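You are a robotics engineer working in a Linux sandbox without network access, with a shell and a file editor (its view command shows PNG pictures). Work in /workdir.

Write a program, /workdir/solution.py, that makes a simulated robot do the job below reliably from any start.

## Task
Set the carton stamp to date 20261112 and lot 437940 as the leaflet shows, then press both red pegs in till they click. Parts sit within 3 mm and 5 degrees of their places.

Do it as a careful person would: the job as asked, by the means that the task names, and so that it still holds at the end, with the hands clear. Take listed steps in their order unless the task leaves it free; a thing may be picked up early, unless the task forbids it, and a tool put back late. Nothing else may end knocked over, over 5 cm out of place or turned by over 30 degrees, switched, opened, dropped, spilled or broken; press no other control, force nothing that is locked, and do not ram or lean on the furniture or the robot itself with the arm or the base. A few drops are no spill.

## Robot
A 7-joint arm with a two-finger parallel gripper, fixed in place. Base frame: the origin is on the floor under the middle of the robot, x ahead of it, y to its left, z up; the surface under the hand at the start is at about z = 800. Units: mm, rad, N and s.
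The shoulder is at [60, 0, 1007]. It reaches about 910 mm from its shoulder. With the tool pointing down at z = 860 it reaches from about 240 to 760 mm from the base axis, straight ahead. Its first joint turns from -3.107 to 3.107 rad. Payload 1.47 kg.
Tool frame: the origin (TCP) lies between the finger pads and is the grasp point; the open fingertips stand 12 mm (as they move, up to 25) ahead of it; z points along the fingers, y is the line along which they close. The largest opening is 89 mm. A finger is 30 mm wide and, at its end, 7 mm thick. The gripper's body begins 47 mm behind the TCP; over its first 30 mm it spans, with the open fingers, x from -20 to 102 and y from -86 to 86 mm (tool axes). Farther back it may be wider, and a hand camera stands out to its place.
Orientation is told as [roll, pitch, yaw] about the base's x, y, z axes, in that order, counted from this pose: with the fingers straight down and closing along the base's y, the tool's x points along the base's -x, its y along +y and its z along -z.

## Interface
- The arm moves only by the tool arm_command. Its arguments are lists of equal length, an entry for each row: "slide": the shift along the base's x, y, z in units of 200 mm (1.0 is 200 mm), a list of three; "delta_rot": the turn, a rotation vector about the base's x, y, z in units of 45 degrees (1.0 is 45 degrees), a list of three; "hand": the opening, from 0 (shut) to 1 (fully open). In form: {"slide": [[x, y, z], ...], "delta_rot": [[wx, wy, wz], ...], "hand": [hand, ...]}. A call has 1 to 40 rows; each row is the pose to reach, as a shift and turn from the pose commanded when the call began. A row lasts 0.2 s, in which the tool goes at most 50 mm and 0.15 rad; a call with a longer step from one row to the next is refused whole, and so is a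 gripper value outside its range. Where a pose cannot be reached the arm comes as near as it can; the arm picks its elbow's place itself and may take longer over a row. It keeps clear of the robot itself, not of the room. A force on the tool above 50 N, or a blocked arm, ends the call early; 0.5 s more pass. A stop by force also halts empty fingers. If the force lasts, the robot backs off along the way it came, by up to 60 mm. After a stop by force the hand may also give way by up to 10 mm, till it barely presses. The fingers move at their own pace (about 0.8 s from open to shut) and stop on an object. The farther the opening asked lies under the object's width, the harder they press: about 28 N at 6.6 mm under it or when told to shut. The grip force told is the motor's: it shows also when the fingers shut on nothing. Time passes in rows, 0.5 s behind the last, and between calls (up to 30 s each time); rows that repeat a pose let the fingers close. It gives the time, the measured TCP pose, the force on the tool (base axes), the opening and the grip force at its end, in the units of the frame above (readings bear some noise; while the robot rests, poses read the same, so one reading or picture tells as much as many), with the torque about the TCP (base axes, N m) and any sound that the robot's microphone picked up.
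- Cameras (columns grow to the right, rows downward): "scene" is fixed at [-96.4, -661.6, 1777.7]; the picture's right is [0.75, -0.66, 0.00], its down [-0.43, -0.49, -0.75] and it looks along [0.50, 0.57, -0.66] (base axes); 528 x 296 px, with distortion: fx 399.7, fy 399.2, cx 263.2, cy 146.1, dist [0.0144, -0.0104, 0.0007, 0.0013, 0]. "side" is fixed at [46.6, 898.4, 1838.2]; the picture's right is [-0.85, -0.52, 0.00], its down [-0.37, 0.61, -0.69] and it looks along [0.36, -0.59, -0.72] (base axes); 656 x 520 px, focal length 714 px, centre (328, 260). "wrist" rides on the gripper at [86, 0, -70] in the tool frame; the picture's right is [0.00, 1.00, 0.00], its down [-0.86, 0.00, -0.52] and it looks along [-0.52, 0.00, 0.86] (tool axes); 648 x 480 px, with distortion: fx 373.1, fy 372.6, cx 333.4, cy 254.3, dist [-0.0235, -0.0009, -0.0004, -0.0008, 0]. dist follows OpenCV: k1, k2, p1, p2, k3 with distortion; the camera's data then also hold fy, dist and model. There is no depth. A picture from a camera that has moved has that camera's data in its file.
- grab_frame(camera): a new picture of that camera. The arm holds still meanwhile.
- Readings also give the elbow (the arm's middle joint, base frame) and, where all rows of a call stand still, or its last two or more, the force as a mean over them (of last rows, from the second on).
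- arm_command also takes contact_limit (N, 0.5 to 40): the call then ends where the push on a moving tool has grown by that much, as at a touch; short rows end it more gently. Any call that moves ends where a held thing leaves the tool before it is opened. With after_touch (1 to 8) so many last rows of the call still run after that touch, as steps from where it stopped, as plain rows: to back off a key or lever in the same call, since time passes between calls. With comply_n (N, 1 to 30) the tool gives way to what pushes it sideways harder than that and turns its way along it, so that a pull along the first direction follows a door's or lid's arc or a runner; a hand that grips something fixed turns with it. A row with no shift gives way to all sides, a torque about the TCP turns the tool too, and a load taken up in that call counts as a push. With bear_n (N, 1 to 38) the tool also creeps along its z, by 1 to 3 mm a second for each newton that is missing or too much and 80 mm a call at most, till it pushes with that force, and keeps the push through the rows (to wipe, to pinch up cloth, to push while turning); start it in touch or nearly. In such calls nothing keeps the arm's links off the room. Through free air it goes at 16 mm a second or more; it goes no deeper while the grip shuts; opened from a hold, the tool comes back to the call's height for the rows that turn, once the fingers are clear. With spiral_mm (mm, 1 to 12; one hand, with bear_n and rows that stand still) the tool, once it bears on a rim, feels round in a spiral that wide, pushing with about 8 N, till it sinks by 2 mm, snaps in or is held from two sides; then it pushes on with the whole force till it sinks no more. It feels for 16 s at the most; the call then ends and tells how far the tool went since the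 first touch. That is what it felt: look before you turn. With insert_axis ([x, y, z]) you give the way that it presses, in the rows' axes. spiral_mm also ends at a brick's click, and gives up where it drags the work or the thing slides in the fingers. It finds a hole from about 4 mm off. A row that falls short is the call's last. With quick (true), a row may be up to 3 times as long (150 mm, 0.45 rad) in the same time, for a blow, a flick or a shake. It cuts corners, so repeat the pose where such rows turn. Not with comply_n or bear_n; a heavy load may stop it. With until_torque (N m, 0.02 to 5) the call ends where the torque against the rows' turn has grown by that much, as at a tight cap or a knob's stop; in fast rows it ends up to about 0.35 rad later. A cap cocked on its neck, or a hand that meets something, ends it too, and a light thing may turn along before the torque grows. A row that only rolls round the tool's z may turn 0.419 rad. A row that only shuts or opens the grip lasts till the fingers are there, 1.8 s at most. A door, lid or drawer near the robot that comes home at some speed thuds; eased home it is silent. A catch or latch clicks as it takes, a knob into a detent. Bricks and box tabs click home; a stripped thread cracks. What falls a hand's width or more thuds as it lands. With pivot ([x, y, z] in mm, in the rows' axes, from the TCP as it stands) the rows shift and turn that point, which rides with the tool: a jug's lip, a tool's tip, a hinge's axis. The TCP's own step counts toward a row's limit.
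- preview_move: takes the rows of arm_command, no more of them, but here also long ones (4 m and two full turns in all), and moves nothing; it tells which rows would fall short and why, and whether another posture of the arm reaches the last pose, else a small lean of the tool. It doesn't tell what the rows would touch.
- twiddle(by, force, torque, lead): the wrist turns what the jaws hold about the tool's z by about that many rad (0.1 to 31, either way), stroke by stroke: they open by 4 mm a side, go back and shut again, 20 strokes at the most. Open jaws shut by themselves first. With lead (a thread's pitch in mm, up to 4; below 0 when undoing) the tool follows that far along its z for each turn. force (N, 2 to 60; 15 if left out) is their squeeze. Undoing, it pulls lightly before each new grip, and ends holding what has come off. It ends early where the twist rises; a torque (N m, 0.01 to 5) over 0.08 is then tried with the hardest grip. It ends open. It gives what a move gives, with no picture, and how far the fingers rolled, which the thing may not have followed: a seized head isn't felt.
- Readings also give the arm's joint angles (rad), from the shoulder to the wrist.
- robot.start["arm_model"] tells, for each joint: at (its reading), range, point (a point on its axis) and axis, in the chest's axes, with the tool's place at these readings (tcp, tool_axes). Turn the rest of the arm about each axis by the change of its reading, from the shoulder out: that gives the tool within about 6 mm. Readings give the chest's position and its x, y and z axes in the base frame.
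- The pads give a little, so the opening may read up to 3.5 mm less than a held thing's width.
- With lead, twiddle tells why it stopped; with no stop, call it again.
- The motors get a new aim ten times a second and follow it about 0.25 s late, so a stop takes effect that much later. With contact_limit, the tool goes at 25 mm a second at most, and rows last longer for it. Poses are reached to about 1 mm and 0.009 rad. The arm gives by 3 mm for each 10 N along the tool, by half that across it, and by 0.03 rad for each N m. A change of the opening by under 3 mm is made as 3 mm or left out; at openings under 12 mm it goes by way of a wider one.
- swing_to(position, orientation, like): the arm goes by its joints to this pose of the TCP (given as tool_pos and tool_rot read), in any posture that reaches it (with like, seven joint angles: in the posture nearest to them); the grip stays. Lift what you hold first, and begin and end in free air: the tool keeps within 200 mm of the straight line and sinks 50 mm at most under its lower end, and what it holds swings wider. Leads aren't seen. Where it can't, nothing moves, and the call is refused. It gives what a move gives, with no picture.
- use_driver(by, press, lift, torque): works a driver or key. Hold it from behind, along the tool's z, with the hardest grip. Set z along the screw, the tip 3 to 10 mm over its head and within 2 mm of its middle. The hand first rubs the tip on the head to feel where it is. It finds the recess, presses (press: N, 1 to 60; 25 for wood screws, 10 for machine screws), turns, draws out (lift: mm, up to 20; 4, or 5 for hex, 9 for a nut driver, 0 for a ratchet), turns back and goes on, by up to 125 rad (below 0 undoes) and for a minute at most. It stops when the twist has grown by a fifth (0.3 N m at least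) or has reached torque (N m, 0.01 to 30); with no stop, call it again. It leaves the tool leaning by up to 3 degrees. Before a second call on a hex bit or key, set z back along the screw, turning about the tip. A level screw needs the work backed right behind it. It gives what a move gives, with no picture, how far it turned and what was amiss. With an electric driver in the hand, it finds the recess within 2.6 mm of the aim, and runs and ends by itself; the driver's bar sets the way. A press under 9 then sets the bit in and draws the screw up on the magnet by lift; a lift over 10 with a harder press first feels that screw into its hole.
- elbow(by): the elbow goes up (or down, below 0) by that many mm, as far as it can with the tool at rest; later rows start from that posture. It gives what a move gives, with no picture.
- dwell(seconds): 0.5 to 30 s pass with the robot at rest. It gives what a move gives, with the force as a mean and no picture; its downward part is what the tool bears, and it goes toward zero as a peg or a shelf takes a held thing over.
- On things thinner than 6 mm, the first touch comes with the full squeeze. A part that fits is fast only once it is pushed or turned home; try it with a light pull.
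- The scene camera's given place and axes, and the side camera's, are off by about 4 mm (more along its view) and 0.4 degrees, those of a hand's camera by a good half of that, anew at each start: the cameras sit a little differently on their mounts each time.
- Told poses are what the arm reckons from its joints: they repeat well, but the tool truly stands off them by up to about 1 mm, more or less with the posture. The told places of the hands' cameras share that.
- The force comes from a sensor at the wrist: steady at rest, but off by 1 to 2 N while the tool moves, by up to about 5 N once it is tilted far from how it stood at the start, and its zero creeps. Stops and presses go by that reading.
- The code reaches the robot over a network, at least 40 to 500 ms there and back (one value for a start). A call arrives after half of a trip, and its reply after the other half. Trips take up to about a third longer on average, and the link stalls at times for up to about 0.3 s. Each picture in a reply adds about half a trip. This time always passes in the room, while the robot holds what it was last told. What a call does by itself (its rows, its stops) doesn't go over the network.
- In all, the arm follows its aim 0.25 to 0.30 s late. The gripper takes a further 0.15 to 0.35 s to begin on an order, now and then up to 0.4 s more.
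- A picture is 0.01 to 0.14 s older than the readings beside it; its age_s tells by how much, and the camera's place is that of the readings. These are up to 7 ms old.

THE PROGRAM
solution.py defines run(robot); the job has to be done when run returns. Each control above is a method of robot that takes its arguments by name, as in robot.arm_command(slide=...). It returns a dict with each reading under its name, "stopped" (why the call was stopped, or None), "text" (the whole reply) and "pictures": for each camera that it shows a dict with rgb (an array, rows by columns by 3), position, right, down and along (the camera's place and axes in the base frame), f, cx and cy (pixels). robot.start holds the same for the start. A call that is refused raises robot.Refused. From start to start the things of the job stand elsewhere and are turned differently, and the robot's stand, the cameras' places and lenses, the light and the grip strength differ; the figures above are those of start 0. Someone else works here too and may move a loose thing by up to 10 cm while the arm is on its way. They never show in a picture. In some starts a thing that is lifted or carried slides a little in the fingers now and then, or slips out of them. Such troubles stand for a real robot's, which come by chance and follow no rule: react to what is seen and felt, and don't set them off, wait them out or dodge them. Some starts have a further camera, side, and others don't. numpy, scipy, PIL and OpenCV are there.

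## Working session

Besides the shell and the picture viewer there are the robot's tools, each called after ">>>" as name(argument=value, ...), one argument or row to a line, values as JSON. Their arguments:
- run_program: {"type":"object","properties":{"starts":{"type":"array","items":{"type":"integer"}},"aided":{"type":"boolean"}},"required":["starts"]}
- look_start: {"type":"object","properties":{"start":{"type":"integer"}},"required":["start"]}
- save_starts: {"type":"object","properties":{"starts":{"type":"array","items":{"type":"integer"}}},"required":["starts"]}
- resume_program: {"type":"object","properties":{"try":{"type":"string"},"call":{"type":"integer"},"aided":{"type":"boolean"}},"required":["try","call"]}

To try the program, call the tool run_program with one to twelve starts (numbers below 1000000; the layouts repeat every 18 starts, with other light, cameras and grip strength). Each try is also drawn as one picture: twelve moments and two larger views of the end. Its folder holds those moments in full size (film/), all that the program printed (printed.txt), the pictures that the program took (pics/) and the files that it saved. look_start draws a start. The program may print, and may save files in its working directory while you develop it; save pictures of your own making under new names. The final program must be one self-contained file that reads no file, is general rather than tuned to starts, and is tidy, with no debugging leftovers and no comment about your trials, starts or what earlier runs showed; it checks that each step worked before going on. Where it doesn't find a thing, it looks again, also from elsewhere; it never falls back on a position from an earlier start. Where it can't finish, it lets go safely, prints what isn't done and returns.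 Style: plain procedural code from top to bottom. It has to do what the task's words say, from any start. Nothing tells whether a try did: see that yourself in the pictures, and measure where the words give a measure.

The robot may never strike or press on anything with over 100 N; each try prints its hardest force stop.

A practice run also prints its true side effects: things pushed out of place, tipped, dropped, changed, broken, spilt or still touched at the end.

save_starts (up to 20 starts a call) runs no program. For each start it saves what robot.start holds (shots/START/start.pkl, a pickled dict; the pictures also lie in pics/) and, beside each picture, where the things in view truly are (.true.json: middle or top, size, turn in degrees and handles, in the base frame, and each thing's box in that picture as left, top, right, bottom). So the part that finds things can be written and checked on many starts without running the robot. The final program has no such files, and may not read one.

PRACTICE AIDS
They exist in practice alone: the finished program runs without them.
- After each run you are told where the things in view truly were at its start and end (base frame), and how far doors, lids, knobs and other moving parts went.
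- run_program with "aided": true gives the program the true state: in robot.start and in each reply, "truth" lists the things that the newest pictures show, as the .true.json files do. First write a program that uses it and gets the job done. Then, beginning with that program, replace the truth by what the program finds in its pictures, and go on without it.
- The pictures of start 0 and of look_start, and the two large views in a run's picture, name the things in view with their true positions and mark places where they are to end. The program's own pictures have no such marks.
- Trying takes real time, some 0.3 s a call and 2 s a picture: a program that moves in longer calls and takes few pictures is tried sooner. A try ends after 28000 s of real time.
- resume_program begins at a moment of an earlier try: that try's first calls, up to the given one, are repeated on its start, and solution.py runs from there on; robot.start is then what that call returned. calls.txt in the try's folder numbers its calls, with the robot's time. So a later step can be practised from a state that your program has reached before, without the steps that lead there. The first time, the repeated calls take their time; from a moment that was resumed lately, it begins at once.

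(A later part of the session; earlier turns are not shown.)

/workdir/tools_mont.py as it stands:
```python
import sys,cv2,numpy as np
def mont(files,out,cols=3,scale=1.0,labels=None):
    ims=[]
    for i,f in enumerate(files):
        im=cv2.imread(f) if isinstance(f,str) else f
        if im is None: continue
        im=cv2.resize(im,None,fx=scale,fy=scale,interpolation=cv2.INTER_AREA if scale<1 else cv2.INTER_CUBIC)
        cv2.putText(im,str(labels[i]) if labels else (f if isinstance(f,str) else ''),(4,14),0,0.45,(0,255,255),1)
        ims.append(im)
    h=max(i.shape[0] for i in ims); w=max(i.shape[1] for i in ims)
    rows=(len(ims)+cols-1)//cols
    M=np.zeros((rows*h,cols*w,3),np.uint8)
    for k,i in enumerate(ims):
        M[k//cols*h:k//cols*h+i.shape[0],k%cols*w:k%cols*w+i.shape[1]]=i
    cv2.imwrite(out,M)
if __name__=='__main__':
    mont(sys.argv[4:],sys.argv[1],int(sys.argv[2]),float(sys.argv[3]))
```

>>> run_program(
  starts=[270,271,272,273,274,275,276,277,278,279,280,281],
  aided=false,
)

```text
start 270: the program ran to its end; ended at 846 s after 494 calls; force stops 1, the hardest at 50 N; side effects: none; picture: runs/029_start270/film.png
truly, at the start (base frame, mm): brass stamp frame middle [627.0, 40.0, 817.0], turned -90.0 degrees; number two type block middle [761.0, 261.0, 815.0], turned 150.0 degrees; number zero type block middle [570.0, 471.0, 815.0], turned -156.0 degrees; number two type block middle [719.0, 455.0, 815.0], turned 165.0 degrees; number six type block middle [487.0, -70.0, 815.0], turned -88.0 degrees; number one type block middle [761.0, 92.0, 815.0], turned 175.0 degrees; number one type block middle [490.0, 149.0, 815.0], turned -5.0 degrees; number one type block middle [719.0, 127.0, 815.0],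 turned 171.0 degrees; number two type block middle [390.0, 100.0, 815.0], turned 159.0 degrees; number four type block middle [427.0, -76.0, 815.0], turned 10.0 degrees; number three type block middle [426.0, 27.0, 815.0], turned -67.0 degrees; number seven type block middle [455.0, -268.0, 815.0], turned 6.0 degrees; number nine type block middle [500.0, -222.0, 815.0], turned 113.0 degrees; number four type block middle [537.0, -6.0, 815.0], turned -9.0 degrees; number zero type block middle [671.0, 408.0, 815.0], turned 165.0 degrees; red locking peg middle [470.0, 316.0, 810.0], turned -130.0 degrees
truly, at the end (base frame, mm): brass stamp frame middle [627.0, 40.0, 817.0], turned -90.0 degrees; number two type block middle [658.0, 88.0, 820.0], turned -90.0 degrees; number zero type block middle [602.0, -32.0, 820.0], turned -90.0 degrees; number two type block middle [658.0, -32.0, 820.0], turned -90.0 degrees; number six type block middle [658.0, 64.0, 820.0], turned -90.0 degrees; number one type block middle [658.0, 16.0, 820.0], turned -90.0 degrees; number one type block middle [658.0, -8.0, 820.0], turned -90.0 degrees; number one type block middle [658.0, 41.0, 820.0], turned -90.0 degrees; number two type block middle [658.0, 136.0, 820.0], turned -90.0 degrees; number four type block middle [602.0, -8.0, 820.0], turned -90.0 degrees; number three type block middle [602.0, 64.0, 820.0], turned -90.0 degrees; number seven type block middle [602.0, 40.0, 820.0], turned -90.0 degrees; number nine type block middle [602.0, 16.0, 820.0], turned -90.0 degrees; number four type block middle [602.0, 88.0, 820.0], turned -90.0 degrees; number zero type block middle [658.0, 112.0, 820.0], turned -90.0 degrees; red locking peg middle [602.0, -56.0, 825.0], turned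 -89.0 degrees
The stamp is set to date 20261112 and lot 437940, and both pegs have clicked.

start 271: the program ran to its end; ended at 809 s after 411 calls; force stops 0; side effects: none; picture: runs/029_start271/film.png
truly, at the start (base frame, mm): brass stamp frame middle [673.0, 10.0, 817.0], turned 86.0 degrees; number two type block middle [544.0, 119.0, 815.0], turned -2.0 degrees; number zero type block middle [447.0, 223.0, 815.0], turned 35.0 degrees; number two type block middle [549.0, 400.0, 815.0], turned -60.0 degrees; number six type block middle [681.0, -360.0, 815.0], turned 73.0 degrees; number one type block middle [558.0, 177.0, 815.0], turned 98.0 degrees; number one type block middle [471.0, 91.0, 815.0], turned 176.0 degrees; number one type block middle [690.0, 403.0, 815.0], turned 143.0 degrees; number two type block middle [823.0, 336.0, 815.0], turned 13.0 degrees; number four type block middle [572.0, -11.0, 815.0], turned -39.0 degrees; number three type block middle [510.0, 286.0, 815.0], turned -30.0 degrees; number seven type block middle [476.0, -145.0, 815.0], turned -21.0 degrees; number nine type block middle [570.0, 45.0, 815.0], turned 143.0 degrees; number four type block middle [497.0, 17.0, 815.0], turned 103.0 degrees; number zero type block middle [618.0, 253.0, 821.0], turned 86.0 degrees; red locking peg middle [402.0, 124.0, 810.0], turned -60.0 degrees
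truly, at the end (base frame, mm): brass stamp frame middle [673.0, 10.0, 817.0], turned 86.0 degrees; number two type block middle [636.0, -83.0, 820.0], turned 86.0 degrees; number zero type block middle [703.0, 81.0, 820.0], turned 86.0 degrees; number two type block middle [639.0, -36.0, 820.0], turned 86.0 degrees; number six type block middle [641.0, -12.0, 820.0], turned 86.0 degrees; number one type block middle [642.0, 12.0, 820.0], turned 86.0 degrees; number one type block middle [643.0, 36.0, 820.0], turned 87.0 degrees; number one type block middle [645.0, 60.0, 820.0], turned 86.0 degrees; number two type block middle [647.0, 84.0, 820.0], turned 86.0 degrees; number four type block middle [694.0, -40.0, 820.0], turned 86.0 degrees; number three type block middle [696.0, -15.0, 820.0], turned 86.0 degrees; number seven type block middle [698.0, 8.0, 820.0], turned 86.0 degrees; number nine type block middle [700.0, 32.0, 820.0], turned 86.0 degrees; number four type block middle [701.0, 56.0, 820.0], turned 86.0 degrees; number zero type block middle [638.0, -60.0, 820.0], turned 86.0 degrees; red locking peg middle [649.0, 108.0, 825.0], turned 86.0 degrees
The stamp is set to date 20261112 and lot 437940, and both pegs have clicked.

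start 272: the program ran to its end; ended at 813 s after 514 calls; force stops 0; side effects: none; picture: runs/029_start272/film.png
truly, at the start (base frame, mm): brass stamp frame middle [526.0, -59.0, 817.0], turned 3.0 degrees; number two type block middle [688.0, 133.0, 815.0], turned -147.0 degrees; number zero type block middle [597.0, 55.0, 815.0], turned -132.0 degrees; number two type block middle [352.0, 162.0, 815.0], turned 64.0 degrees; number six type block middle [495.0, -299.0, 815.0], turned 108.0 degrees; number one type block middle [729.0, 404.0, 815.0], turned -59.0 degrees; number one type block middle [594.0, 109.0, 815.0], turned -151.0 degrees; number one type block middle [686.0, 471.0, 815.0], turned 147.0 degrees; number two type block middle [576.0, 435.0, 815.0], turned -178.0 degrees; number four type block middle [644.0, -232.0, 821.0], turned -172.0 degrees; number three type block middle [522.0, 201.0, 815.0], turned 9.0 degrees; number seven type block middle [438.0, -193.0, 815.0], turned 75.0 degrees; number nine type block middle [717.0, -99.0, 815.0], turned 10.0 degrees; number four type block middle [664.0, 60.0, 815.0], turned -145.0 degrees; number zero type block middle [510.0, 89.0, 815.0], turned 158.0 degrees; red locking peg middle [414.0, 283.0, 810.0], turned 71.0 degrees
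truly, at the end (base frame, mm): brass stamp frame middle [526.0, -59.0, 817.0], turned 3.0 degrees; number two type block middle [429.0, -33.0, 820.0], turned 3.0 degrees; number zero type block middle [453.0, -32.0, 820.0], turned 3.0 degrees; number two type block middle [477.0, -30.0, 820.0], turned 3.0 degrees; number six type block middle [501.0, -29.0, 820.0], turned 5.0 degrees; number one type block middle [549.0, -27.0, 820.0], turned 3.0 degrees; number one type block middle [525.0, -28.0, 820.0], turned 3.0 degrees; number one type block middle [573.0, -25.0, 820.0], turned 3.0 degrees; number two type block middle [597.0, -24.0, 820.0], turned 3.0 degrees; number four type block middle [576.0, -81.0, 820.0], turned 3.0 degrees; number three type block middle [504.0, -85.0, 820.0], turned 3.0 degrees; number seven type block middle [528.0, -84.0, 820.0], turned 3.0 degrees; number nine type block middle [551.0, -83.0, 820.0], turned 3.0 degrees; number four type block middle [479.0, -86.0, 820.0], turned 3.0 degrees; number zero type block middle [600.0, -80.0, 820.0], turned 3.0 degrees; red locking peg middle [623.0, -79.0, 825.0], turned 1.0 degrees
The stamp is set to date 20261112 and lot 437940, and both pegs have clicked.

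start 273: the program ran to its end; ended at 934 s after 554 calls; force stops 0; side effects: none; picture: runs/029_start273/film.png
truly, at the start (base frame, mm): brass stamp frame middle [637.0, 115.0, 817.0], turned -88.0 degrees; number two type block middle [734.0, 4.0, 815.0], turned 19.0 degrees; number zero type block middle [610.0, 479.0, 815.0], turned 11.0 degrees; number two type block middle [355.0, 292.0, 815.0], turned -91.0 degrees; number six type block middle [519.0, -139.0, 815.0], turned 79.0 degrees; number one type block middle [762.0, 140.0, 815.0], turned -103.0 degrees; number one type block middle [485.0, 219.0, 815.0], turned -6.0 degrees; number one type block middle [492.0, 77.0, 815.0], turned -52.0 degrees; number two type block middle [765.0, 194.0, 815.0], turned 120.0 degrees; number four type block middle [715.0, -217.0, 821.0], turned 66.0 degrees; number three type block middle [483.0, 328.0, 815.0], turned -34.0 degrees; number seven type block middle [422.0, -175.0, 815.0], turned 85.0 degrees; number nine type block middle [590.0, -65.0, 815.0], turned -89.0 degrees; number four type block middle [524.0, -19.0, 815.0], turned 41.0 degrees; number zero type block middle [790.0, 407.0, 815.0], turned 41.0 degrees; red locking peg middle [449.0, -13.0, 810.0], turned -6.0 degrees
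truly, at the end (base frame, mm): brass stamp frame middle [634.0, 115.0, 817.0], turned -90.0 degrees; number two type block middle [665.0, 211.0, 820.0], turned -90.0 degrees; number zero type block middle [665.0, 187.0, 820.0], turned -90.0 degrees; number two type block middle [666.0, 43.0, 820.0], turned -90.0 degrees; number six type block middle [666.0, 139.0, 820.0], turned -90.0 degrees; number one type block middle [665.0, 115.0, 820.0], turned -90.0 degrees; number one type block middle [666.0, 67.0, 820.0], turned -89.0 degrees; number one type block middle [666.0, 91.0, 820.0], turned -90.0 degrees; number two type block middle [665.0, 163.0, 820.0], turned -90.0 degrees; number four type block middle [610.0, 67.0, 820.0], turned -90.0 degrees; number three type block middle [609.0, 138.0, 820.0], turned -90.0 degrees; number seven type block middle [609.0, 115.0, 820.0], turned -90.0 degrees; number nine type block middle [609.0, 91.0, 820.0], turned -90.0 degrees; number four type block middle [609.0, 162.0, 820.0], turned -90.0 degrees; number zero type block middle [610.0, 42.0, 820.0], turned -90.0 degrees; red locking peg middle [610.0, 19.0, 825.0], turned -91.0 degrees
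The stamp is set to date 20261112 and lot 437940, and both pegs have clicked.

start 274: the program ran to its end; ended at 623 s after 392 calls; force stops 0; side effects: none; picture: runs/029_start274/film.png
truly, at the start (base frame, mm): brass stamp frame middle [371.0, 43.0, 817.0], turned -90.0 degrees; number two type block middle [683.0, 278.0, 815.0], turned 77.0 degrees; number zero type block middle [666.0, 125.0, 815.0], turned -10.0 degrees; number two type block middle [504.0, 274.0, 815.0], turned 0.0 degrees; number six type block middle [658.0, -32.0, 815.0], turned 26.0 degrees; number one type block middle [503.0, 207.0, 822.0], turned 40.0 degrees; number one type block middle [690.0, -131.0, 815.0], turned -163.0 degrees; number one type block middle [600.0, -39.0, 815.0], turned -131.0 degrees; number two type block middle [736.0, -82.0, 815.0], turned -154.0 degrees; number four type block middle [542.0, -25.0, 815.0], turned -153.0 degrees; number three type block middle [699.0, 343.0, 815.0], turned 99.0 degrees; number seven type block middle [684.0, -82.0, 815.0], turned -148.0 degrees; number nine type block middle [481.0, -127.0, 815.0], turned -11.0 degrees; number four type block middle [577.0, -161.0, 815.0], turned -43.0 degrees; number zero type block middle [739.0, 150.0, 815.0], turned 88.0 degrees; red locking peg middle [704.0, 24.0, 810.0], turned 87.0 degrees
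truly, at the end (base frame, mm): brass stamp frame middle [371.0, 43.0, 817.0], turned -90.0 degrees; number two type block middle [402.0, -29.0, 820.0], turned -90.0 degrees; number zero type block middle [401.0, 115.0, 820.0], turned -90.0 degrees; number two type block middle [401.0, 139.0, 820.0], turned -90.0 degrees; number six type block middle [401.0, 67.0, 820.0], turned -90.0 degrees; number one type block middle [401.0, 43.0, 820.0], turned -90.0 degrees; number one type block middle [402.0, -5.0, 820.0], turned -90.0 degrees; number one type block middle [401.0, 19.0, 820.0], turned -90.0 degrees; number two type block middle [401.0, 91.0, 820.0], turned -90.0 degrees; number four type block middle [345.0, 91.0, 820.0], turned -90.0 degrees; number three type block middle [345.0, 67.0, 820.0], turned -90.0 degrees; number seven type block middle [345.0, 43.0, 820.0], turned -90.0 degrees; number nine type block middle [346.0, 19.0, 820.0], turned -90.0 degrees; number four type block middle [346.0, -5.0, 820.0], turned -91.0 degrees; number zero type block middle [346.0, -29.0, 820.0], turned -88.0 degrees; red locking peg middle [402.0, -53.0, 825.0], turned -90.0 degrees
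The stamp is set to date 20261112 and lot 437940, and both pegs have clicked.

start 275: the program ran to its end; ended at 758 s after 406 calls; force stops 0; side effects: none; picture: runs/029_start275/film.png
truly, at the start (base frame, mm): brass stamp frame middle [609.0, -88.0, 817.0], turned -96.0 degrees; number two type block middle [824.0, 276.0, 815.0], turned -169.0 degrees; number zero type block middle [737.0, 200.0, 815.0], turned 60.0 degrees; number two type block middle [491.0, 5.0, 815.0], turned 97.0 degrees; number six type block middle [577.0, -411.0, 815.0], turned -79.0 degrees; number one type block middle [719.0, -153.0, 815.0], turned -59.0 degrees; number one type block middle [458.0, 73.0, 815.0], turned -1.0 degrees; number one type block middle [638.0, 362.0, 815.0], turned 54.0 degrees; number two type block middle [586.0, 335.0, 815.0], turned 54.0 degrees; number four type block middle [782.0, -332.0, 815.0], turned -134.0 degrees; number three type block middle [396.0, -142.0, 815.0], turned 101.0 degrees; number seven type block middle [431.0, -370.0, 815.0], turned -104.0 degrees; number nine type block middle [452.0, -444.0, 815.0], turned 145.0 degrees; number four type block middle [630.0, -435.0, 815.0], turned 116.0 degrees; number zero type block middle [600.0, 186.0, 821.0], turned 173.0 degrees; red locking peg middle [430.0, 278.0, 810.0], turned -21.0 degrees
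truly, at the end (base frame, mm): brass stamp frame middle [609.0, -88.0, 817.0], turned -96.0 degrees; number two type block middle [631.0, -163.0, 820.0], turned -96.0 degrees; number zero type block middle [575.0, -157.0, 820.0], turned -96.0 degrees; number two type block middle [650.0, 3.0, 820.0], turned -97.0 degrees; number six type block middle [642.0, -68.0, 820.0], turned -96.0 degrees; number one type block middle [639.0, -92.0, 820.0], turned -96.0 degrees; number one type block middle [637.0, -116.0, 820.0], turned -96.0 degrees; number one type block middle [634.0, -140.0, 820.0], turned -96.0 degrees; number two type block middle [644.0, -44.0, 820.0], turned -97.0 degrees; number four type block middle [578.0, -133.0, 820.0], turned -97.0 degrees; number three type block middle [586.0, -62.0, 820.0], turned -96.0 degrees; number seven type block middle [584.0, -86.0, 820.0], turned -96.0 degrees; number nine type block middle [581.0, -110.0, 820.0], turned -96.0 degrees; number four type block middle [589.0, -38.0, 820.0], turned -96.0 degrees; number zero type block middle [647.0, -20.0, 820.0], turned -96.0 degrees; red locking peg middle [573.0, -181.0, 825.0], turned -96.0 degrees
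The stamp is set to date 20261112 and lot 437940, and both pegs have clicked.

start 276: the program ran to its end; ended at 775 s after 422 calls; force stops 0; side effects: none; picture: runs/029_start276/film.png
truly, at the start (base frame, mm): brass stamp frame middle [623.0, 251.0, 817.0], turned -41.0 degrees; number two type block middle [727.0, 295.0, 815.0], turned -145.0 degrees; number zero type block middle [449.0, 180.0, 815.0], turned 164.0 degrees; number two type block middle [508.0, 360.0, 815.0], turned -126.0 degrees; number six type block middle [559.0, 12.0, 815.0], turned -147.0 degrees; number one type block middle [328.0, 503.0, 815.0], turned -26.0 degrees; number one type block middle [387.0, 555.0, 815.0], turned -139.0 degrees; number one type block middle [438.0, 596.0, 815.0], turned 139.0 degrees; number two type block middle [373.0, 204.0, 815.0], turned 17.0 degrees; number four type block middle [613.0, 451.0, 815.0], turned -65.0 degrees; number three type block middle [419.0, 248.0, 815.0], turned -64.0 degrees; number seven type block middle [551.0, 81.0, 815.0], turned 32.0 degrees; number nine type block middle [570.0, 163.0, 815.0], turned 90.0 degrees; number four type block middle [675.0, -69.0, 815.0], turned 88.0 degrees; number zero type block middle [643.0, 408.0, 815.0], turned 36.0 degrees; red locking peg middle [577.0, 546.0, 810.0], turned -39.0 degrees
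truly, at the end (base frame, mm): brass stamp frame middle [623.0, 251.0, 817.0], turned -41.0 degrees; number two type block middle [572.0, 337.0, 820.0], turned -41.0 degrees; number zero type block middle [662.0, 185.0, 820.0], turned -41.0 degrees; number two type block middle [607.0, 306.0, 820.0], turned -41.0 degrees; number six type block middle [625.0, 290.0, 820.0], turned -41.0 degrees; number one type block middle [662.0, 258.0, 820.0], turned -40.0 degrees; number one type block middle [644.0, 274.0, 820.0], turned -41.0 degrees; number one type block middle [680.0, 243.0, 820.0], turned -41.0 degrees; number two type block middle [698.0, 227.0, 820.0], turned -41.0 degrees; number four type block middle [571.0, 263.0, 820.0], turned -41.0 degrees; number three type block middle [589.0, 248.0, 820.0], turned -41.0 degrees; number seven type block middle [608.0, 232.0, 820.0], turned -41.0 degrees; number nine type block middle [625.0, 216.0, 820.0], turned -41.0 degrees; number four type block middle [643.0, 201.0, 820.0], turned -41.0 degrees; number zero type block middle [589.0, 322.0, 820.0], turned -41.0 degrees; red locking peg middle [680.0, 169.0, 825.0], turned -40.0 degrees
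The stamp is set to date 20261112 and lot 437940, and both pegs have clicked.

start 277: the program ran to its end; ended at 677 s after 399 calls; force stops 1, the hardest at 50 N; side effects: none; picture: runs/029_start277/film.png
truly, at the start (base frame, mm): brass stamp frame middle [581.0, 11.0, 817.0], turned -88.0 degrees; number two type block middle [474.0, -25.0, 815.0], turned 93.0 degrees; number zero type block middle [419.0, 236.0, 815.0], turned -105.0 degrees; number two type block middle [510.0, 173.0, 815.0], turned -162.0 degrees; number six type block middle [827.0, -224.0, 815.0], turned -139.0 degrees; number one type block middle [475.0, 418.0, 815.0], turned 102.0 degrees; number one type block middle [436.0, 161.0, 815.0], turned 36.0 degrees; number one type block middle [740.0, 435.0, 815.0], turned 43.0 degrees; number two type block middle [446.0, 81.0, 815.0], turned 45.0 degrees; number four type block middle [613.0, -368.0, 815.0], turned -21.0 degrees; number three type block middle [479.0, 288.0, 815.0], turned 89.0 degrees; number seven type block middle [678.0, -103.0, 815.0], turned -167.0 degrees; number nine type block middle [423.0, -77.0, 815.0], turned 114.0 degrees; number four type block middle [735.0, 14.0, 815.0], turned 18.0 degrees; number zero type block middle [382.0, 123.0, 815.0], turned -134.0 degrees; red locking peg middle [739.0, -51.0, 810.0], turned -73.0 degrees
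truly, at the end (base frame, mm): brass stamp frame middle [581.0, 11.0, 817.0], turned -88.0 degrees; number two type block middle [608.0, 109.0, 820.0], turned -88.0 degrees; number zero type block middle [558.0, -62.0, 820.0], turned -88.0 degrees; number two type block middle [614.0, -59.0, 820.0], turned -88.0 degrees; number six type block middle [610.0, 37.0, 820.0], turned -88.0 degrees; number one type block middle [612.0, -11.0, 820.0], turned -88.0 degrees; number one type block middle [611.0, 12.0, 820.0], turned -87.0 degrees; number one type block middle [613.0, -35.0, 820.0], turned -88.0 degrees; number two type block middle [609.0, 60.0, 820.0], turned -88.0 degrees; number four type block middle [557.0, -38.0, 820.0], turned -88.0 degrees; number three type block middle [555.0, 35.0, 820.0], turned -88.0 degrees; number seven type block middle [555.0, 11.0, 820.0], turned -88.0 degrees; number nine type block middle [556.0, -14.0, 820.0], turned -88.0 degrees; number four type block middle [553.0, 59.0, 820.0], turned -88.0 degrees; number zero type block middle [609.0, 84.0, 820.0], turned -88.0 degrees; red locking peg middle [615.0, -83.0, 825.0], turned -88.0 degrees
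The stamp is set to date 20261112 and lot 437940, and both pegs have clicked.

start 278: the program ran to its end; ended at 910 s after 529 calls; force stops 1, the hardest at 51 N; side effects: none; picture: runs/029_start278/film.png
truly, at the start (base frame, mm): brass stamp frame middle [628.0, 114.0, 817.0], turned -89.0 degrees; number two type block middle [597.0, 543.0, 815.0], turned -161.0 degrees; number zero type block middle [691.0, 508.0, 815.0], turned 44.0 degrees; number two type block middle [364.0, 236.0, 815.0], turned 24.0 degrees; number six type block middle [772.0, 51.0, 815.0], turned -180.0 degrees; number one type block middle [532.0, 110.0, 815.0], turned 85.0 degrees; number one type block middle [683.0, 277.0, 815.0], turned 94.0 degrees; number one type block middle [727.0, 236.0, 815.0], turned -104.0 degrees; number two type block middle [501.0, 294.0, 815.0], turned -50.0 degrees; number four type block middle [462.0, -50.0, 815.0], turned -175.0 degrees; number three type block middle [502.0, 394.0, 810.0], turned -147.0 degrees; number seven type block middle [434.0, 23.0, 815.0], turned -48.0 degrees; number nine type block middle [732.0, 185.0, 815.0], turned -173.0 degrees; number four type block middle [773.0, -168.0, 815.0], turned -11.0 degrees; number zero type block middle [460.0, 432.0, 815.0], turned 134.0 degrees; red locking peg middle [413.0, 152.0, 810.0], turned -179.0 degrees
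truly, at the end (base frame, mm): brass stamp frame middle [628.0, 114.0, 817.0], turned -89.0 degrees; number two type block middle [661.0, 43.0, 820.0], turned -89.0 degrees; number zero type block middle [605.0, 41.0, 820.0], turned -89.0 degrees; number two type block middle [658.0, 163.0, 820.0], turned -89.0 degrees; number six type block middle [659.0, 139.0, 820.0], turned -89.0 degrees; number one type block middle [659.0, 115.0, 820.0], turned -88.0 degrees; number one type block middle [660.0, 67.0, 820.0], turned -89.0 degrees; number one type block middle [660.0, 91.0, 820.0], turned -89.0 degrees; number two type block middle [657.0, 211.0, 820.0], turned -89.0 degrees; number four type block middle [602.0, 162.0, 820.0], turned -89.0 degrees; number three type block middle [603.0, 138.0, 820.0], turned -88.0 degrees; number seven type block middle [603.0, 113.0, 820.0], turned -89.0 degrees; number nine type block middle [603.0, 90.0, 820.0], turned -89.0 degrees; number four type block middle [604.0, 66.0, 820.0], turned -89.0 degrees; number zero type block middle [657.0, 187.0, 820.0], turned -89.0 degrees; red locking peg middle [605.0, 18.0, 825.0], turned -89.0 degrees
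The stamp is set to date 20261112 and lot 437940, and both pegs have clicked.

start 279: the program ran to its end; ended at 746 s after 461 calls; force stops 0; side effects: none; picture: runs/029_start279/film.png
truly, at the start (base frame, mm): brass stamp frame middle [565.0, 316.0, 817.0], turned -43.0 degrees; number two type block middle [374.0, 290.0, 815.0], turned 139.0 degrees; number zero type block middle [219.0, 381.0, 815.0], turned 10.0 degrees; number two type block middle [253.0, 451.0, 815.0], turned 96.0 degrees; number six type block middle [766.0, -11.0, 815.0], turned 123.0 degrees; number one type block middle [371.0, 372.0, 815.0], turned -91.0 degrees; number one type block middle [164.0, 480.0, 815.0], turned 119.0 degrees; number one type block middle [560.0, 484.0, 815.0], turned 78.0 degrees; number two type block middle [454.0, 280.0, 815.0], turned -86.0 degrees; number four type block middle [624.0, 445.0, 815.0], turned 67.0 degrees; number three type block middle [492.0, 487.0, 810.0], turned -39.0 degrees; number seven type block middle [484.0, 177.0, 815.0], turned 160.0 degrees; number nine type block middle [486.0, 110.0, 815.0], turned 171.0 degrees; number four type block middle [863.0, 296.0, 815.0], turned 122.0 degrees; number zero type block middle [446.0, 647.0, 815.0], turned 124.0 degrees; red locking peg middle [434.0, 214.0, 810.0], turned 8.0 degrees
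truly, at the end (base frame, mm): brass stamp frame middle [565.0, 316.0, 817.0], turned -43.0 degrees; number two type block middle [550.0, 371.0, 820.0], turned -43.0 degrees; number zero type block middle [600.0, 248.0, 820.0], turned -43.0 degrees; number two type block middle [639.0, 290.0, 820.0], turned -43.0 degrees; number six type block middle [568.0, 354.0, 820.0], turned -43.0 degrees; number one type block middle [603.0, 322.0, 820.0], turned -43.0 degrees; number one type block middle [621.0, 306.0, 820.0], turned -43.0 degrees; number one type block middle [585.0, 338.0, 820.0], turned -43.0 degrees; number two type block middle [515.0, 403.0, 820.0], turned -43.0 degrees; number four type block middle [512.0, 330.0, 820.0], turned -43.0 degrees; number three type block middle [530.0, 313.0, 820.0], turned -43.0 degrees; number seven type block middle [547.0, 297.0, 820.0], turned -43.0 degrees; number nine type block middle [565.0, 281.0, 820.0], turned -43.0 degrees; number four type block middle [582.0, 265.0, 820.0], turned -43.0 degrees; number zero type block middle [533.0, 387.0, 820.0], turned -43.0 degrees; red locking peg middle [618.0, 232.0, 825.0], turned 136.0 degrees
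The stamp is set to date 20261112 and lot 437940, and both pegs have clicked.

start 280: the program ran to its end; ended at 780 s after 486 calls; force stops 0; side effects: none; picture: runs/029_start280/film.png
truly, at the start (base frame, mm): brass stamp frame middle [683.0, 59.0, 817.0], turned -2.0 degrees; number two type block middle [618.0, 357.0, 815.0], turned -178.0 degrees; number zero type block middle [404.0, 96.0, 815.0], turned 93.0 degrees; number two type block middle [454.0, -75.0, 815.0], turned 109.0 degrees; number six type block middle [523.0, -85.0, 815.0], turned 7.0 degrees; number one type block middle [550.0, 166.0, 815.0], turned -138.0 degrees; number one type block middle [621.0, 154.0, 821.0], turned 9.0 degrees; number one type block middle [402.0, 160.0, 815.0], turned -179.0 degrees; number two type block middle [553.0, -146.0, 815.0], turned -124.0 degrees; number four type block middle [457.0, -134.0, 815.0], turned -2.0 degrees; number three type block middle [699.0, -72.0, 815.0], turned 46.0 degrees; number seven type block middle [534.0, -339.0, 815.0], turned -13.0 degrees; number nine type block middle [601.0, -44.0, 815.0], turned -173.0 degrees; number four type block middle [668.0, -404.0, 815.0], turned -147.0 degrees; number zero type block middle [826.0, 204.0, 815.0], turned -56.0 degrees; red locking peg middle [813.0, -166.0, 810.0], turned -114.0 degrees
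truly, at the end (base frame, mm): brass stamp frame middle [683.0, 59.0, 817.0], turned -2.0 degrees; number two type block middle [756.0, 87.0, 820.0], turned -2.0 degrees; number zero type block middle [612.0, 92.0, 820.0], turned -2.0 degrees; number two type block middle [636.0, 91.0, 820.0], turned -2.0 degrees; number six type block middle [660.0, 91.0, 820.0], turned -3.0 degrees; number one type block middle [709.0, 88.0, 820.0], turned -2.0 degrees; number one type block middle [684.0, 90.0, 820.0], turned -2.0 degrees; number one type block middle [732.0, 88.0, 820.0], turned -2.0 degrees; number two type block middle [589.0, 93.0, 820.0], turned -2.0 degrees; number four type block middle [634.0, 35.0, 820.0], turned -2.0 degrees; number three type block middle [658.0, 34.0, 820.0], turned -3.0 degrees; number seven type block middle [682.0, 33.0, 820.0], turned -2.0 degrees; number nine type block middle [706.0, 32.0, 820.0], turned -2.0 degrees; number four type block middle [730.0, 32.0, 820.0], turned -2.0 degrees; number zero type block middle [754.0, 31.0, 820.0], turned -2.0 degrees; red locking peg middle [778.0, 30.0, 825.0], turned 177.0 degrees
The stamp is set to date 20261112 and lot 437940, and both pegs have clicked.

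start 281: the program ran to its end; ended at 849 s after 427 calls; force stops 0; side effects: none; picture: runs/029_start281/film.png
truly, at the start (base frame, mm): brass stamp frame middle [613.0, 66.0, 817.0], turned -90.0 degrees; number two type block middle [543.0, 251.0, 815.0], turned -59.0 degrees; number zero type block middle [673.0, 478.0, 815.0], turned -137.0 degrees; number two type block middle [728.0, 143.0, 815.0], turned -58.0 degrees; number six type block middle [687.0, -296.0, 815.0], turned -120.0 degrees; number one type block middle [491.0, 333.0, 815.0], turned -71.0 degrees; number one type block middle [736.0, 95.0, 815.0], turned 141.0 degrees; number one type block middle [737.0, 378.0, 815.0], turned 158.0 degrees; number two type block middle [507.0, 443.0, 815.0], turned 76.0 degrees; number four type block middle [472.0, 34.0, 815.0], turned 58.0 degrees; number three type block middle [601.0, 496.0, 815.0], turned -177.0 degrees; number seven type block middle [491.0, -163.0, 815.0], turned 6.0 degrees; number nine type block middle [515.0, -21.0, 815.0], turned -51.0 degrees; number four type block middle [521.0, -82.0, 815.0], turned -1.0 degrees; number zero type block middle [669.0, 231.0, 814.0], turned 164.0 degrees; red locking peg middle [436.0, 224.0, 810.0], turned 86.0 degrees
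truly, at the end (base frame, mm): brass stamp frame middle [613.0, 66.0, 817.0], turned -90.0 degrees; number two type block middle [644.0, 114.0, 820.0], turned -90.0 degrees; number zero type block middle [644.0, 138.0, 820.0], turned -90.0 degrees; number two type block middle [644.0, 162.0, 820.0], turned -90.0 degrees; number six type block middle [644.0, 90.0, 820.0], turned -90.0 degrees; number one type block middle [644.0, 42.0, 820.0], turned -90.0 degrees; number one type block middle [644.0, 66.0, 820.0], turned -90.0 degrees; number one type block middle [644.0, 18.0, 820.0], turned -90.0 degrees; number two type block middle [644.0, -6.0, 820.0], turned -90.0 degrees; number four type block middle [588.0, 114.0, 820.0], turned -90.0 degrees; number three type block middle [588.0, 90.0, 820.0], turned -90.0 degrees; number seven type block middle [588.0, 66.0, 820.0], turned -90.0 degrees; number nine type block middle [588.0, 42.0, 820.0], turned -90.0 degrees; number four type block middle [588.0, 18.0, 820.0], turned -90.0 degrees; number zero type block middle [588.0, -6.0, 820.0], turned -90.0 degrees; red locking peg middle [644.0, -30.0, 825.0], turned -90.0 degrees
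The stamp is set to date 20261112 and lot 437940, and both pegs have clicked.
```

```bash
cd /workdir && ls runs/029_start270 && ls runs/029_start270/film | head -20 && ls runs/029_start270/pics | tail -3 && for s in $(seq 270 281); do echo "== $s: $(cat runs/029_start$s/printed.txt | head -c 300)"; grep -c -i -E "snap|click" runs/029_start$s/calls.txt; grep -i -c thud runs/029_start$s/calls.txt; done; head -c 600 runs/029_start270/calls.txt; cat pm.py; sed -n 1000,1400p solution.py
```

```text
calls.txt
film
film.png
pics
printed.txt
solution.py
00_0s.png
01_32s.png
02_87s.png
03_112s.png
04_147s.png
05_192s.png
06_273s.png
07_339s.png
08_422s.png
09_522s.png
10_739s.png
11_846s.png
539_wrist.png
541_wrist.json
541_wrist.png
== 270: The stamp is set to date 20261112 and lot 437940, and both pegs have clicked.
0
0
== 271: The stamp is set to date 20261112 and lot 437940, and both pegs have clicked.
0
0
== 272: The stamp is set to date 20261112 and lot 437940, and both pegs have clicked.
0
0
== 273: The stamp is set to date 20261112 and lot 437940, and both pegs have clicked.
0
0
== 274: The stamp is set to date 20261112 and lot 437940, and both pegs have clicked.
0
0
== 275: The stamp is set to date 20261112 and lot 437940, and both pegs have clicked.
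0
0
== 276: The stamp is set to date 20261112 and lot 437940, and both pegs have clicked.
0
0
== 277: The stamp is set to date 20261112 and lot 437940, and both pegs have clicked.
0
0
== 278: The stamp is set to date 20261112 and lot 437940, and both pegs have clicked.
0
0
== 279: The stamp is set to date 20261112 and lot 437940, and both pegs have clicked.
0
0
== 280: The stamp is set to date 20261112 and lot 437940, and both pegs have clicked.
0
0
== 281: The stamp is set to date 20261112 and lot 437940, and both pegs have clicked.
0
0
1 1.9 s arm_command
2 8.0 s swing_to
3 8.2 s grab_frame
4 10.0 s swing_to
5 10.1 s grab_frame
6 11.7 s swing_to
7 11.9 s grab_frame
8 14.1 s swing_to
9 14.3 s grab_frame
10 16.1 s swing_to
11 16.3 s grab_frame
12 18.5 s swing_to
13 18.8 s grab_frame
14 20.2 s swing_to
15 20.4 s grab_frame
16 21.9 s swing_to
17 22.0 s grab_frame
18 23.6 s swing_to
19 23.8 s grab_frame
20 32.0 s swing_to
21 32.3 s grab_frame
22 35.6 s swing_to
23 35.8 s grab_frame
24 38.4 s swing_to
25 38.6 s grab_frame
26 40.5 s swing_to
27 40.7 s grab_frame
28 53.8 s arm_command
29 56.4 s swing_to
30 56.6 s grab_frame
31 58.4 import sys,glob
from tools_mont import mont
fs=sorted(glob.glob(f'/workdir/runs/{sys.argv[1]}/pics/*wrist.png'),key=lambda f:int(f.split('/')[-1].split('_')[0]))
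idx=[]
for a in sys.argv[4:]:
    idx+= list(range(int(a.split('-')[0]),int(a.split('-')[-1])+1))
idx=[i for i in idx if i<len(fs)]
mont([fs[i] for i in idx],'/workdir/view/a.png',int(sys.argv[2]),float(sys.argv[3]),[f'L{i}' for i in idx])
            touched = (abs(outside[:, 0] - side) < 15.5) & (outside[:, 2] < depth + 0.5)
            if area > min(100, 0.55 * face) and not touched.any():
                cost = extra + 2 * max(0, 1 - area / min(face, 230)) + 0.015 * abs(side)
                grasps.append(Record(pose=aimed @ pose((side, 0, depth - fingertip(width))), width=width,
                                     inserts=inserts, cost=cost))
    return grasps


def all_grasps(kind):
    """Ways to hold a thing by its head, knob or ends. A block is set in held lengthwise, a peg by its knob."""
    if kind not in world.grasps:
        head, grasps = SHAPES[kind][1], []
        for quarter in range(4):
            size = np.ptp(head, axis=0)[[quarter % 2, 1 - quarter % 2, 2]]
            grasps += grasps_round(pose(head.mean(0), (0, 0, quarter * np.pi / 2)), size, 0,
                                   kind == 'block' and quarter % 2 == 0)
        if kind == 'peg':
            for yaw in np.arange(0, 6.2, np.pi / 4):
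                grasps += grasps_round(pose((0, 0, 30.3), (0, 0, yaw)), (10, KNOB, 19), 0.3 * abs(np.sin(yaw)), True,
                                       surface_points(head, 2))
        if kind in HEIGHTS:
            for roll in (-np.pi / 2, np.pi / 2):
                grasps += grasps_round(pose((0, 0, HEIGHTS[kind] / 2), (roll, 0, 0)), (12, HEIGHTS[kind], 12), 1)
        world.grasps[kind] = grasps
    return world.grasps[kind]


def usable_grasps(thing):
    """The grasps that the hand can take a thing with where it is, each with its opening and cost.

    The margins shrink for a thing that was found blocked before.
    """
    grasps, slack = all_grasps(thing.kind), 3 * (thing.failures >= 1)
    tools = thing.pose @ np.array([grasp.pose for grasp in grasps])
    upper = np.nonzero((lean(tools @ DOWN) < 1.12) & (abs(tools[:, 2, 1]) < 0.7))[0]
    joints, easy = within_reach(tools[upper], slack)
    heights = {margin: height_map(thing, margin) for margin in {3, 0, -slack}}
    usable = []
    for index, angles in zip(upper[easy], joints[easy]):
        grasp, tool = grasps[index], tools[index]
        cost = grasp.cost + 1.5 * lean(tool @ DOWN) + 0.08 * abs(angles[6] - world.reply['joint angles'][6])
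        cost += max(0, abs(angles[6]) - 2.3)
        for gap, margin, extra in ((13, 3, 0), (9, 3, 0.4), (7, 0, 1.2), (7, -slack, 4))[:3 + (slack > 0)]:
            if clearance(tool, hand_points(grasp.width, gap), heights[margin]) > 0.5:
                usable.append(Record(**{**vars(grasp), 'cost': cost + extra}, opening=grasp.width + gap, margin=margin))
                break
    return usable


def choose(thing, grasps, targets, target_costs, seen_from=0):
    """The cheapest pair of a grasp and a target pose where the hand can let go; None if there is none.

    A plan made beforehand keeps margins, which a thing that is already held may use up.
    """
    if not len(grasps) or not len(targets):
        return None
    tools = targets[:, None] @ np.array([grasp.pose for grasp in grasps])
    leans = lean(tools @ DOWN)
    costs = np.array(target_costs)[:, None] + [grasp.cost for grasp in grasps] + 1.5 * leans
    costs += seen_from * (tools[..., :3, 0] @ world.frame.pose[:3, 0] < 0)
    rows, columns = np.nonzero((leans < 1.12) & (abs(tools[..., 2, 1]) < 0.3))
    order = np.argsort(costs[rows, columns])
    heights, slack = (height_map(thing, -1.5), 3) if thing is world.held else (height_map(thing), -3)
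    for first in range(0, min(len(order), 20000), 250):
        chunk = order[first:first + 250]
        for index in chunk[within_reach(tools[rows[chunk], columns[chunk]], slack)[1]]:
            grasp, target = grasps[columns[index]], targets[rows[index]]
            if clearance(target @ grasp.pose, hand_points(grasp.width, RELEASE), heights) > 0.3:
                return Record(grasp=grasp, target=target)
    return None


def pocket_targets(part, pocket):
    """The poses in which a part may sit in a pocket: a peg fits either way round."""
    return pocket_pose(pocket) @ pose(turn=[(0, 0, 0), (0, 0, np.pi)][:1 + (part.kind == 'peg')])


def resting_places(part):
    """Poses on the bare table for a part, with costs: upright, else lying, else on its head or just as it is held.

    A lying part is laid across the arm's reach, with room behind its head for the leaning hand that rights it.
    """
    room, upright, lying, inverted = free_room(part), [], [], []
    for spot in np.array(list(product(np.arange(-100, 800, 30.0), np.arange(-700, 700, 30.0), [TABLE]))):
        x, y, _ = spot - world.shoulder
        reach, free = np.hypot(x, y), room[tuple(to_cells(spot)[::-1])]
        if 350 < reach < 670 and free > 40 and cv2.pointPolygonTest(world.worktop, spot[:2].tolist(), False) > 0:
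            cost = (length(spot - middle(part)) + length(spot - world.frame.pose[:3, 3])) / 700
            cost += abs(reach - 510) / 300 + max(0, 75 - free) / 35 + part.failures * world.random.random()
            upright.append((cost, pose(spot)))
            inverted.append((cost + 20 + reach / 50, raised(pose(spot), HEIGHTS[part.kind]) @ DOWN))
            for yaw in (-1.6, -1.3, -1.0, 1.0, 1.3, 1.6):
                laid = pose(spot, (0, 0, np.arctan2(y, x) + yaw)) @ pose(turn=(0, -np.pi / 2, 0))
                behind = room[tuple(to_cells(place(laid, [(0, 0, 70)])[0])[::-1])]
                extra = abs(abs(yaw) - 1.3) + abs(reach - 530) / 100 + max(0, 90 - behind) / 10
                lying.append((cost + 10 + extra, laid))
    options, held = [], part is world.held
    for cost, spot in sorted(upright, key=itemgetter(0))[:16]:
        turned = spot @ pose(turn=np.outer(np.arange(0, 6.2, np.pi / 6), (0, 0, 1)))
        options += zip(cost + 0.2 * length(turn_between(turned, world.frame.pose)), turned)
        if held:
            hanging = DOWN @ world.grip
            lowest = min(place(hanging, corners(box))[:, 2].min() for box in part.boxes)
            options += product([cost + 50], raised(turned @ hanging, -lowest))
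    if held or lean(part.pose) > 0.8:
        for (cost, laid), quarter in product(sorted(lying, key=itemgetter(0))[:60], range(4)):
            rolled = pose((0, 0, -15), (0, 0, quarter * np.pi / 2))
            options.append((cost, raised(laid, part.boxes[1, 1, quarter % 2]) @ rolled))
    if lean(part.pose) > 2.4:
        for (cost, spot), eighth in product(sorted(inverted, key=itemgetter(0))[:16], range(8)):
            options.append((cost, spot @ pose(turn=(0, 0, eighth * np.pi / 4))))
    return np.array([target for _, target in options]), [cost for cost, _ in options]


def plan_drag(part):
    """A pose of the shut fingers behind a part, else on its top, and a shift that draws it to open ground; or None."""
    room, around, others, hand = free_room(part), height_map(), height_map(part, -1.5), hand_points(3)
    top = max(place(part.pose, corners(box))[:, 2].max() for box in part.boxes)
    holds = [(26, TABLE + 6), (34, TABLE + 6), (42, TABLE + 6), (-5, top - 4)]
    turns, options = [], []
    for tilt, aside, spin in product(np.arange(0, 0.9, 0.2), (0, 0.6, -0.6), np.arange(0, 6.2, np.pi / 4)):
        turn = pose(turn=Rotation.from_euler('ZYZ', (bearing_of(part.pose) + aside, -tilt, spin)).as_rotvec()) @ DOWN
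        points = place(turn, hand)
        turns.append(pose(-points[points[:, 2] < points[:, 2].min() + 1].mean(0)) @ turn)
    for ahead in pose(turn=np.outer(np.arange(0, 6.2, np.pi / 8), (0, 0, 1)))[:, :3, 0]:
        goal = middle(part) + 40 * ahead
        if clearance(pose(np.outer((10, 25, 40), ahead)) @ part.pose, surface_points(part.boxes[1], 5), others) > -4:
            for turn, (back, level) in product(turns, holds):
                cost = 0.5 * max(600, length(goal[:2])) - min(60, room[tuple(to_cells(goal)[::-1])])
                cost += 10 * lean(turn @ DOWN) + 20 * abs(turn[:3, 0] @ ahead) + 100 * (back < 0)
                options.append(Record(cost=cost, tool=pose(np.r_[(middle(part) - back * ahead)[:2], level]) @ turn,
                                      shift=max(40, back + 25) * ahead, on_top=back < 0))
    options.sort(key=attrgetter('cost'))
    for plan in options:
        way = pose(np.outer(np.linspace(0, 1, 5), plan.shift)) @ plan.tool
        clear = clearance(way, hand, others) > 0.5 and (plan.on_top or clearance(plan.tool, hand, around) > 0.5)
        if clear and within_reach(way[::4], 6)[1].all():
            return plan
    return None


def viewpoints(target, distance, count):
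    """Tool poses whose camera sees a point past the fingers, from as many sides as can be reached."""
    options = [(heading, tilt, spin, far) for heading in np.arange(0, 6.2, np.pi / 6) for tilt in (0.2, 0.5, 0.8)
               for spin in (0, np.pi / 2, -np.pi / 2, np.pi) for far in (distance, distance * 1.35)]
    eyes = np.array([pose(target, (0, 0, heading)) @ pose(turn=(0, tilt, 0)) @ pose((0, 0, far), (0, 0, spin))
                     @ pose(turn=(np.pi - 0.15, 0, 0)) for heading, tilt, spin, far in options])
    tools = eyes @ np.linalg.inv(world.mount)
    joints, easy = inverse(tools)
    heights, points = height_map(world.held, 15), hand_points(45)
    easy &= lean(tools @ DOWN) < 0.9
    easy[easy] = [clearance(tool, points, heights) > 45 for tool in tools[easy]]
    merit = np.array([-0.3 * (far > distance) + 0.1 * tilt for _, tilt, _, far in options])
    sights = (eyes[:, :3, 3] - target) / length(eyes[:, :3, 3] - target)[:, None]
    apart, last, chosen = -1.5 * np.arccos(sights[:, 2]), np.array(world.reply['joint angles']), []
    while easy.any() and len(chosen) < count:
        best = np.where(easy, apart + merit - 0.08 * abs(joints - last).max(1), -99).argmax()
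        angles = length(sights - sights[best]) + 0.12 * length(turn_between(eyes[best], eyes))
        apart, last = np.minimum(apart, angles) if chosen else angles, joints[best]
        easy[best] = False
        chosen.append(tools[best])
    return chosen


# ---------------------------------------------------------------- looking round

def views_of(target, distance, count):
    return [look() for tool in viewpoints(target, distance, count) if travel(tool)]


def overview(bearing, offset):
    """Pictures of a sector of the table, taken from high up along a near and a far arc."""
    spin = np.pi / 2 * np.sign(world.reply['joint angles'][6] or 1)
    near = [(420 + offset, 0.12, turn) for turn in (-0.66, -0.22, 0.22, 0.66)]
    far = [(600 + offset, 0.3, turn) for turn in (0.76, 0.38, 0, -0.38, -0.76)]
    views = []
    for reach, tilt, turn in near + far:
        eye = (pose(world.shoulder * (1, 1, 0), (0, 0, bearing + turn)) @ pose((reach, 0, TABLE + 370), (0, -tilt, 0))
               @ pose(turn=(0, 0, spin - np.pi / 2)) @ pose(turn=(np.pi, 0, 0)))
        tool = eye @ np.linalg.inv(world.mount)
        if inverse(tool)[1][0] and travel(tool):
            views.append(look())
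    return views


def survey():
    """Finds the frame, the furniture and the parts, and learns how the wrist camera sits."""
    fixed = [make_view(picture) for name, picture in world.robot.start['pictures'].items() if name != 'wrist']
    guess = find_frame(fixed)
    set_opening(14)
    for bearing in ([bearing_of(guess)] if guess is not None else []) + [0.2, 1.2, -0.8]:
        views = overview(bearing, 0)
        found = find_frame(views)
        if found is not None:
            break
    else:
        raise Stuck('the stamp frame was not found')
    if abs(bearing_of(found) - bearing) > 0.25:
        views = overview(bearing_of(found), 0)
    world.frame = new_thing('frame', found)
    refine(world.frame, views, (5, 5, 0, 0, 0, 0.03), (9, 7, 5, 4, 3, 2), with_camera=True)
    find_leaflet(views)
    balance_colours(views)
    find_furniture(views)
    views += views_of(middle(world.frame), 235, 4)
    calibrate(views)
    notice(views)
    find_furniture(views)
    feet = [middle(part) for part in world.parts if part.known]
    feet += list(place(world.frame.pose, corners(SHAPES['frame'][0])))
    world.worktop = cv2.convexHull(np.float32(feet)[:, :2].copy())


def put_frame(where):
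    """Takes the frame to be at a pose, with the parts that sit in it."""
    world.frame.pose = where
    for part in world.parts:
        if part.pocket:
            part.pose = where @ part.seat


def fit_frame(guess, views, spread):
    """The frame's best fit from several starts near a guess, as (merit, pose)."""
    fits = []
    for x, y, yaw in np.vstack([np.zeros(3), np.diag([4, 4, 0.035]), -np.diag([4, 4, 0.035])]):
        put_frame(guess @ pose((x, y, 0), (0, 0, yaw)))
        for _ in range(2):
            share = refine(world.frame, views, spread, (8, 5, 3, 2, 1.5))
        fits.append((share - 0.015 * length((world.frame.pose - guess)[:2, 3]), world.frame.pose))
        if share > 0.8:
            break
    return max(fits, key=itemgetter(0))


def track_frame(view, spread=(2, 2, 0, 0, 0, 0.02)):
    """Follows the frame in a view; False if it isn't where it was, True also if little of it shows.

    The pockets look alike, so the frame may not fit better when it is shifted by whole pockets.
    """
    if len(find_edges(view, world.frame, 2)[0]) < 110:
        return True
    before, matches = world.frame.pose, []
    merit, best = fit_frame(before, [view], spread)
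    for pockets_off in (0, 1, -1, 2, -2, 3, -3, 4, -4):
        put_frame(best @ pose((pockets_off * PITCH, 0, 0)))
        matches.append(fit_share(world.frame, view) * len(find_edges(view, world.frame, 2)[0]))
    found = merit > 0.46 * world.strictness and matches[0] > 0.9 * world.strictness * max(matches)
    put_frame(best if found else before)
    return found


def find_frame_again():
    """Looks for the frame from farther off; if it hasn't moved after all, it is tracked less strictly for a while."""
    before = world.frame.pose
    for attempt in range(3):
        views = overview(bearing_of(world.frame.pose), 0) if attempt else views_of(middle(world.frame), 330, 3)
        found = find_frame(views)
        if found is not None:
            merit, best = fit_frame(found, views, (5, 5, 0, 0, 0, 0.03))
            put_frame(best)
            if merit > 0.4:
                world.strictness = 0.85 * world.strictness if length((best - before)[:2, 3]) < 3 else 1
                notice(views)
                return
    raise Stuck('the stamp frame was not found again')


def observe(views):
    """Takes in new views; False if the frame had to be looked for, which moves the arm."""
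    if all([track_frame(view) for view in views]):
        notice(views)
        return True
    find_frame_again()
    return False


def examine(part):
    """Looks at a part from several sides to learn how it lies; drops it from the list if it is none."""
    point = middle(part)
    part.sure = part.examined = False
    views = views_of(point, 200, 4)
    observe(views)
    for other in sorted(loose_parts(), key=lambda other: length(middle(other) - point)):
        spot = middle(other)
        if not other.sure and length(spot - point) < 35 and not identify(other, views):
            forget(other)
            world.bare.append(spot)


def look_around(point):
    """Looks for a part that has left its place."""
    world.bare = []
    set_opening(14)
    observe(views_of(point * (1, 1, 0) + (0, 0, TABLE + 15), 310, 3))


def likely_part(kind, digit):
    """A loose part that is, or may turn out to be, the one wanted; unsure ones are examined till there is one."""
    def rank(part):
        return part.failures, not part.sure, lean(part.pose) > 0.5, length(middle(part) - middle(world.frame))

    for _ in range(20):
        loose = sorted([part for part in loose_parts() if part.kind == kind], key=rank)
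        wanted = [part for part in loose if part.known and part.digit == digit]
        unread = [part for part in loose if part.known and part.digit is None]
        unsure = [part for part in loose if not part.sure]
        part = (wanted or unread or unsure or [None])[0]
        if part is None or part.sure:
            return part
        examine(part)
    return None


def find_part(kind, digit):
    """Finds a part, if need be by searching the table again and at last by reading all digits anew."""
    part = likely_part(kind, digit)
    for turn, offset, reread in ((0, 0, False), (0.2, -40, False), (-0.2, 30, True), (1.0, 0, False), (-1.0, 0, False)):
        if part is None:
            world.bare = []
            set_opening(14)
            observe(overview(bearing_of(world.frame.pose) + turn, offset))
            for other in loose_parts():
                other.sure = other.sure and not (reread and other.kind == kind)
            part = likely_part(kind, digit)
    if part is None:
        raise Stuck(f'no {kind} {digit or ""} was found')
    return part


# ---------------------------------------------------------------- handling parts

def still_holding():
    """Whether the part is in the fingers; if it has fallen, looks where it went."""
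    if world.reply['grip_width'] > 8:
        return True
    point = middle(world.held)
    forget(world.held)
    world.held = None
    follow([withdrawn(world.tool, max(world.tool[2, 3] + 20, TABLE + 120))])
    look_around(point)
    return False


def take(thing, grasp):
    """Checks a thing from above, goes down round it and grips it; False if that didn't work."""
    if world.opening < 30:
        set_opening(36)
    if not travel(raised(thing.pose @ grasp.pose, HOVER)):
        return False
    view, point = look(), middle(thing)
    if not observe([view]):
        return False
    if all(thing is not other for other in things()):
        look_around(point)
        return False
    if thing is not world.frame:
        share = refine(thing, [view], (2, 2, 0, 0, 0, 0.08), (6, 4, 3, 2, 1.5))
        if share < 0.4 or not thing.sure:
            examine(thing)
            return False
    tool = thing.pose @ grasp.pose
    heights = height_map(thing, min(grasp.margin, 0) - 1.5)
    if clearance(tool, hand_points(grasp.width, grasp.opening - grasp.width), heights) < -1:
        return False
    world.opening = grasp.opening
    above = raised(tool, 30)
    follow([raised(tool, world.tool[2, 3] - tool[2, 3]), above], 20)
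    settle(above)
    if follow([tool], 5, contact_limit=7):
        set_opening(0)
        if -3.5 < world.reply['grip_width'] - grasp.width < 2:
            return True
        set_opening(grasp.opening)
    follow([withdrawn(world.tool, world.tool[2, 3] + HOVER)], 15)
    if thing is not world.frame:
        doubt(thing, point)
    look_around(point)
    return False


def twist():
    """How far the part in the fingers may be turned about its own axis: the fingers don't square a knob."""
    return 0.03 * (world.reply['grip_width'] < KNOB + 1.5)


def pick_up(part, grasp):
    if not take(part, grasp):
        return False
    view = look()
    planned = part.pose @ grasp.pose
    off = np.linalg.inv(world.tool) @ planned
    world.grip = pose(off[:3, 3] * (1, 0, 1), turn_between(np.eye(4), off) * (0, 1, 0)) @ np.linalg.inv(grasp.pose)
    part.pose, part.sightings = world.tool @ world.grip, []
    share = refine(part, [view], (1, 1, 0, 0, 0, twist()), (5, 3, 2, 1.5))
    world.held, world.grip, world.grip_share = part, np.linalg.inv(world.tool) @ part.pose, share
    follow([raised(world.tool, 12), raised(world.tool, HOVER)], 15)
    return still_holding()


def measure_grip(view):
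    """Fits how the part sits in the fingers where it has slid or turned; False if no fit is good."""
```

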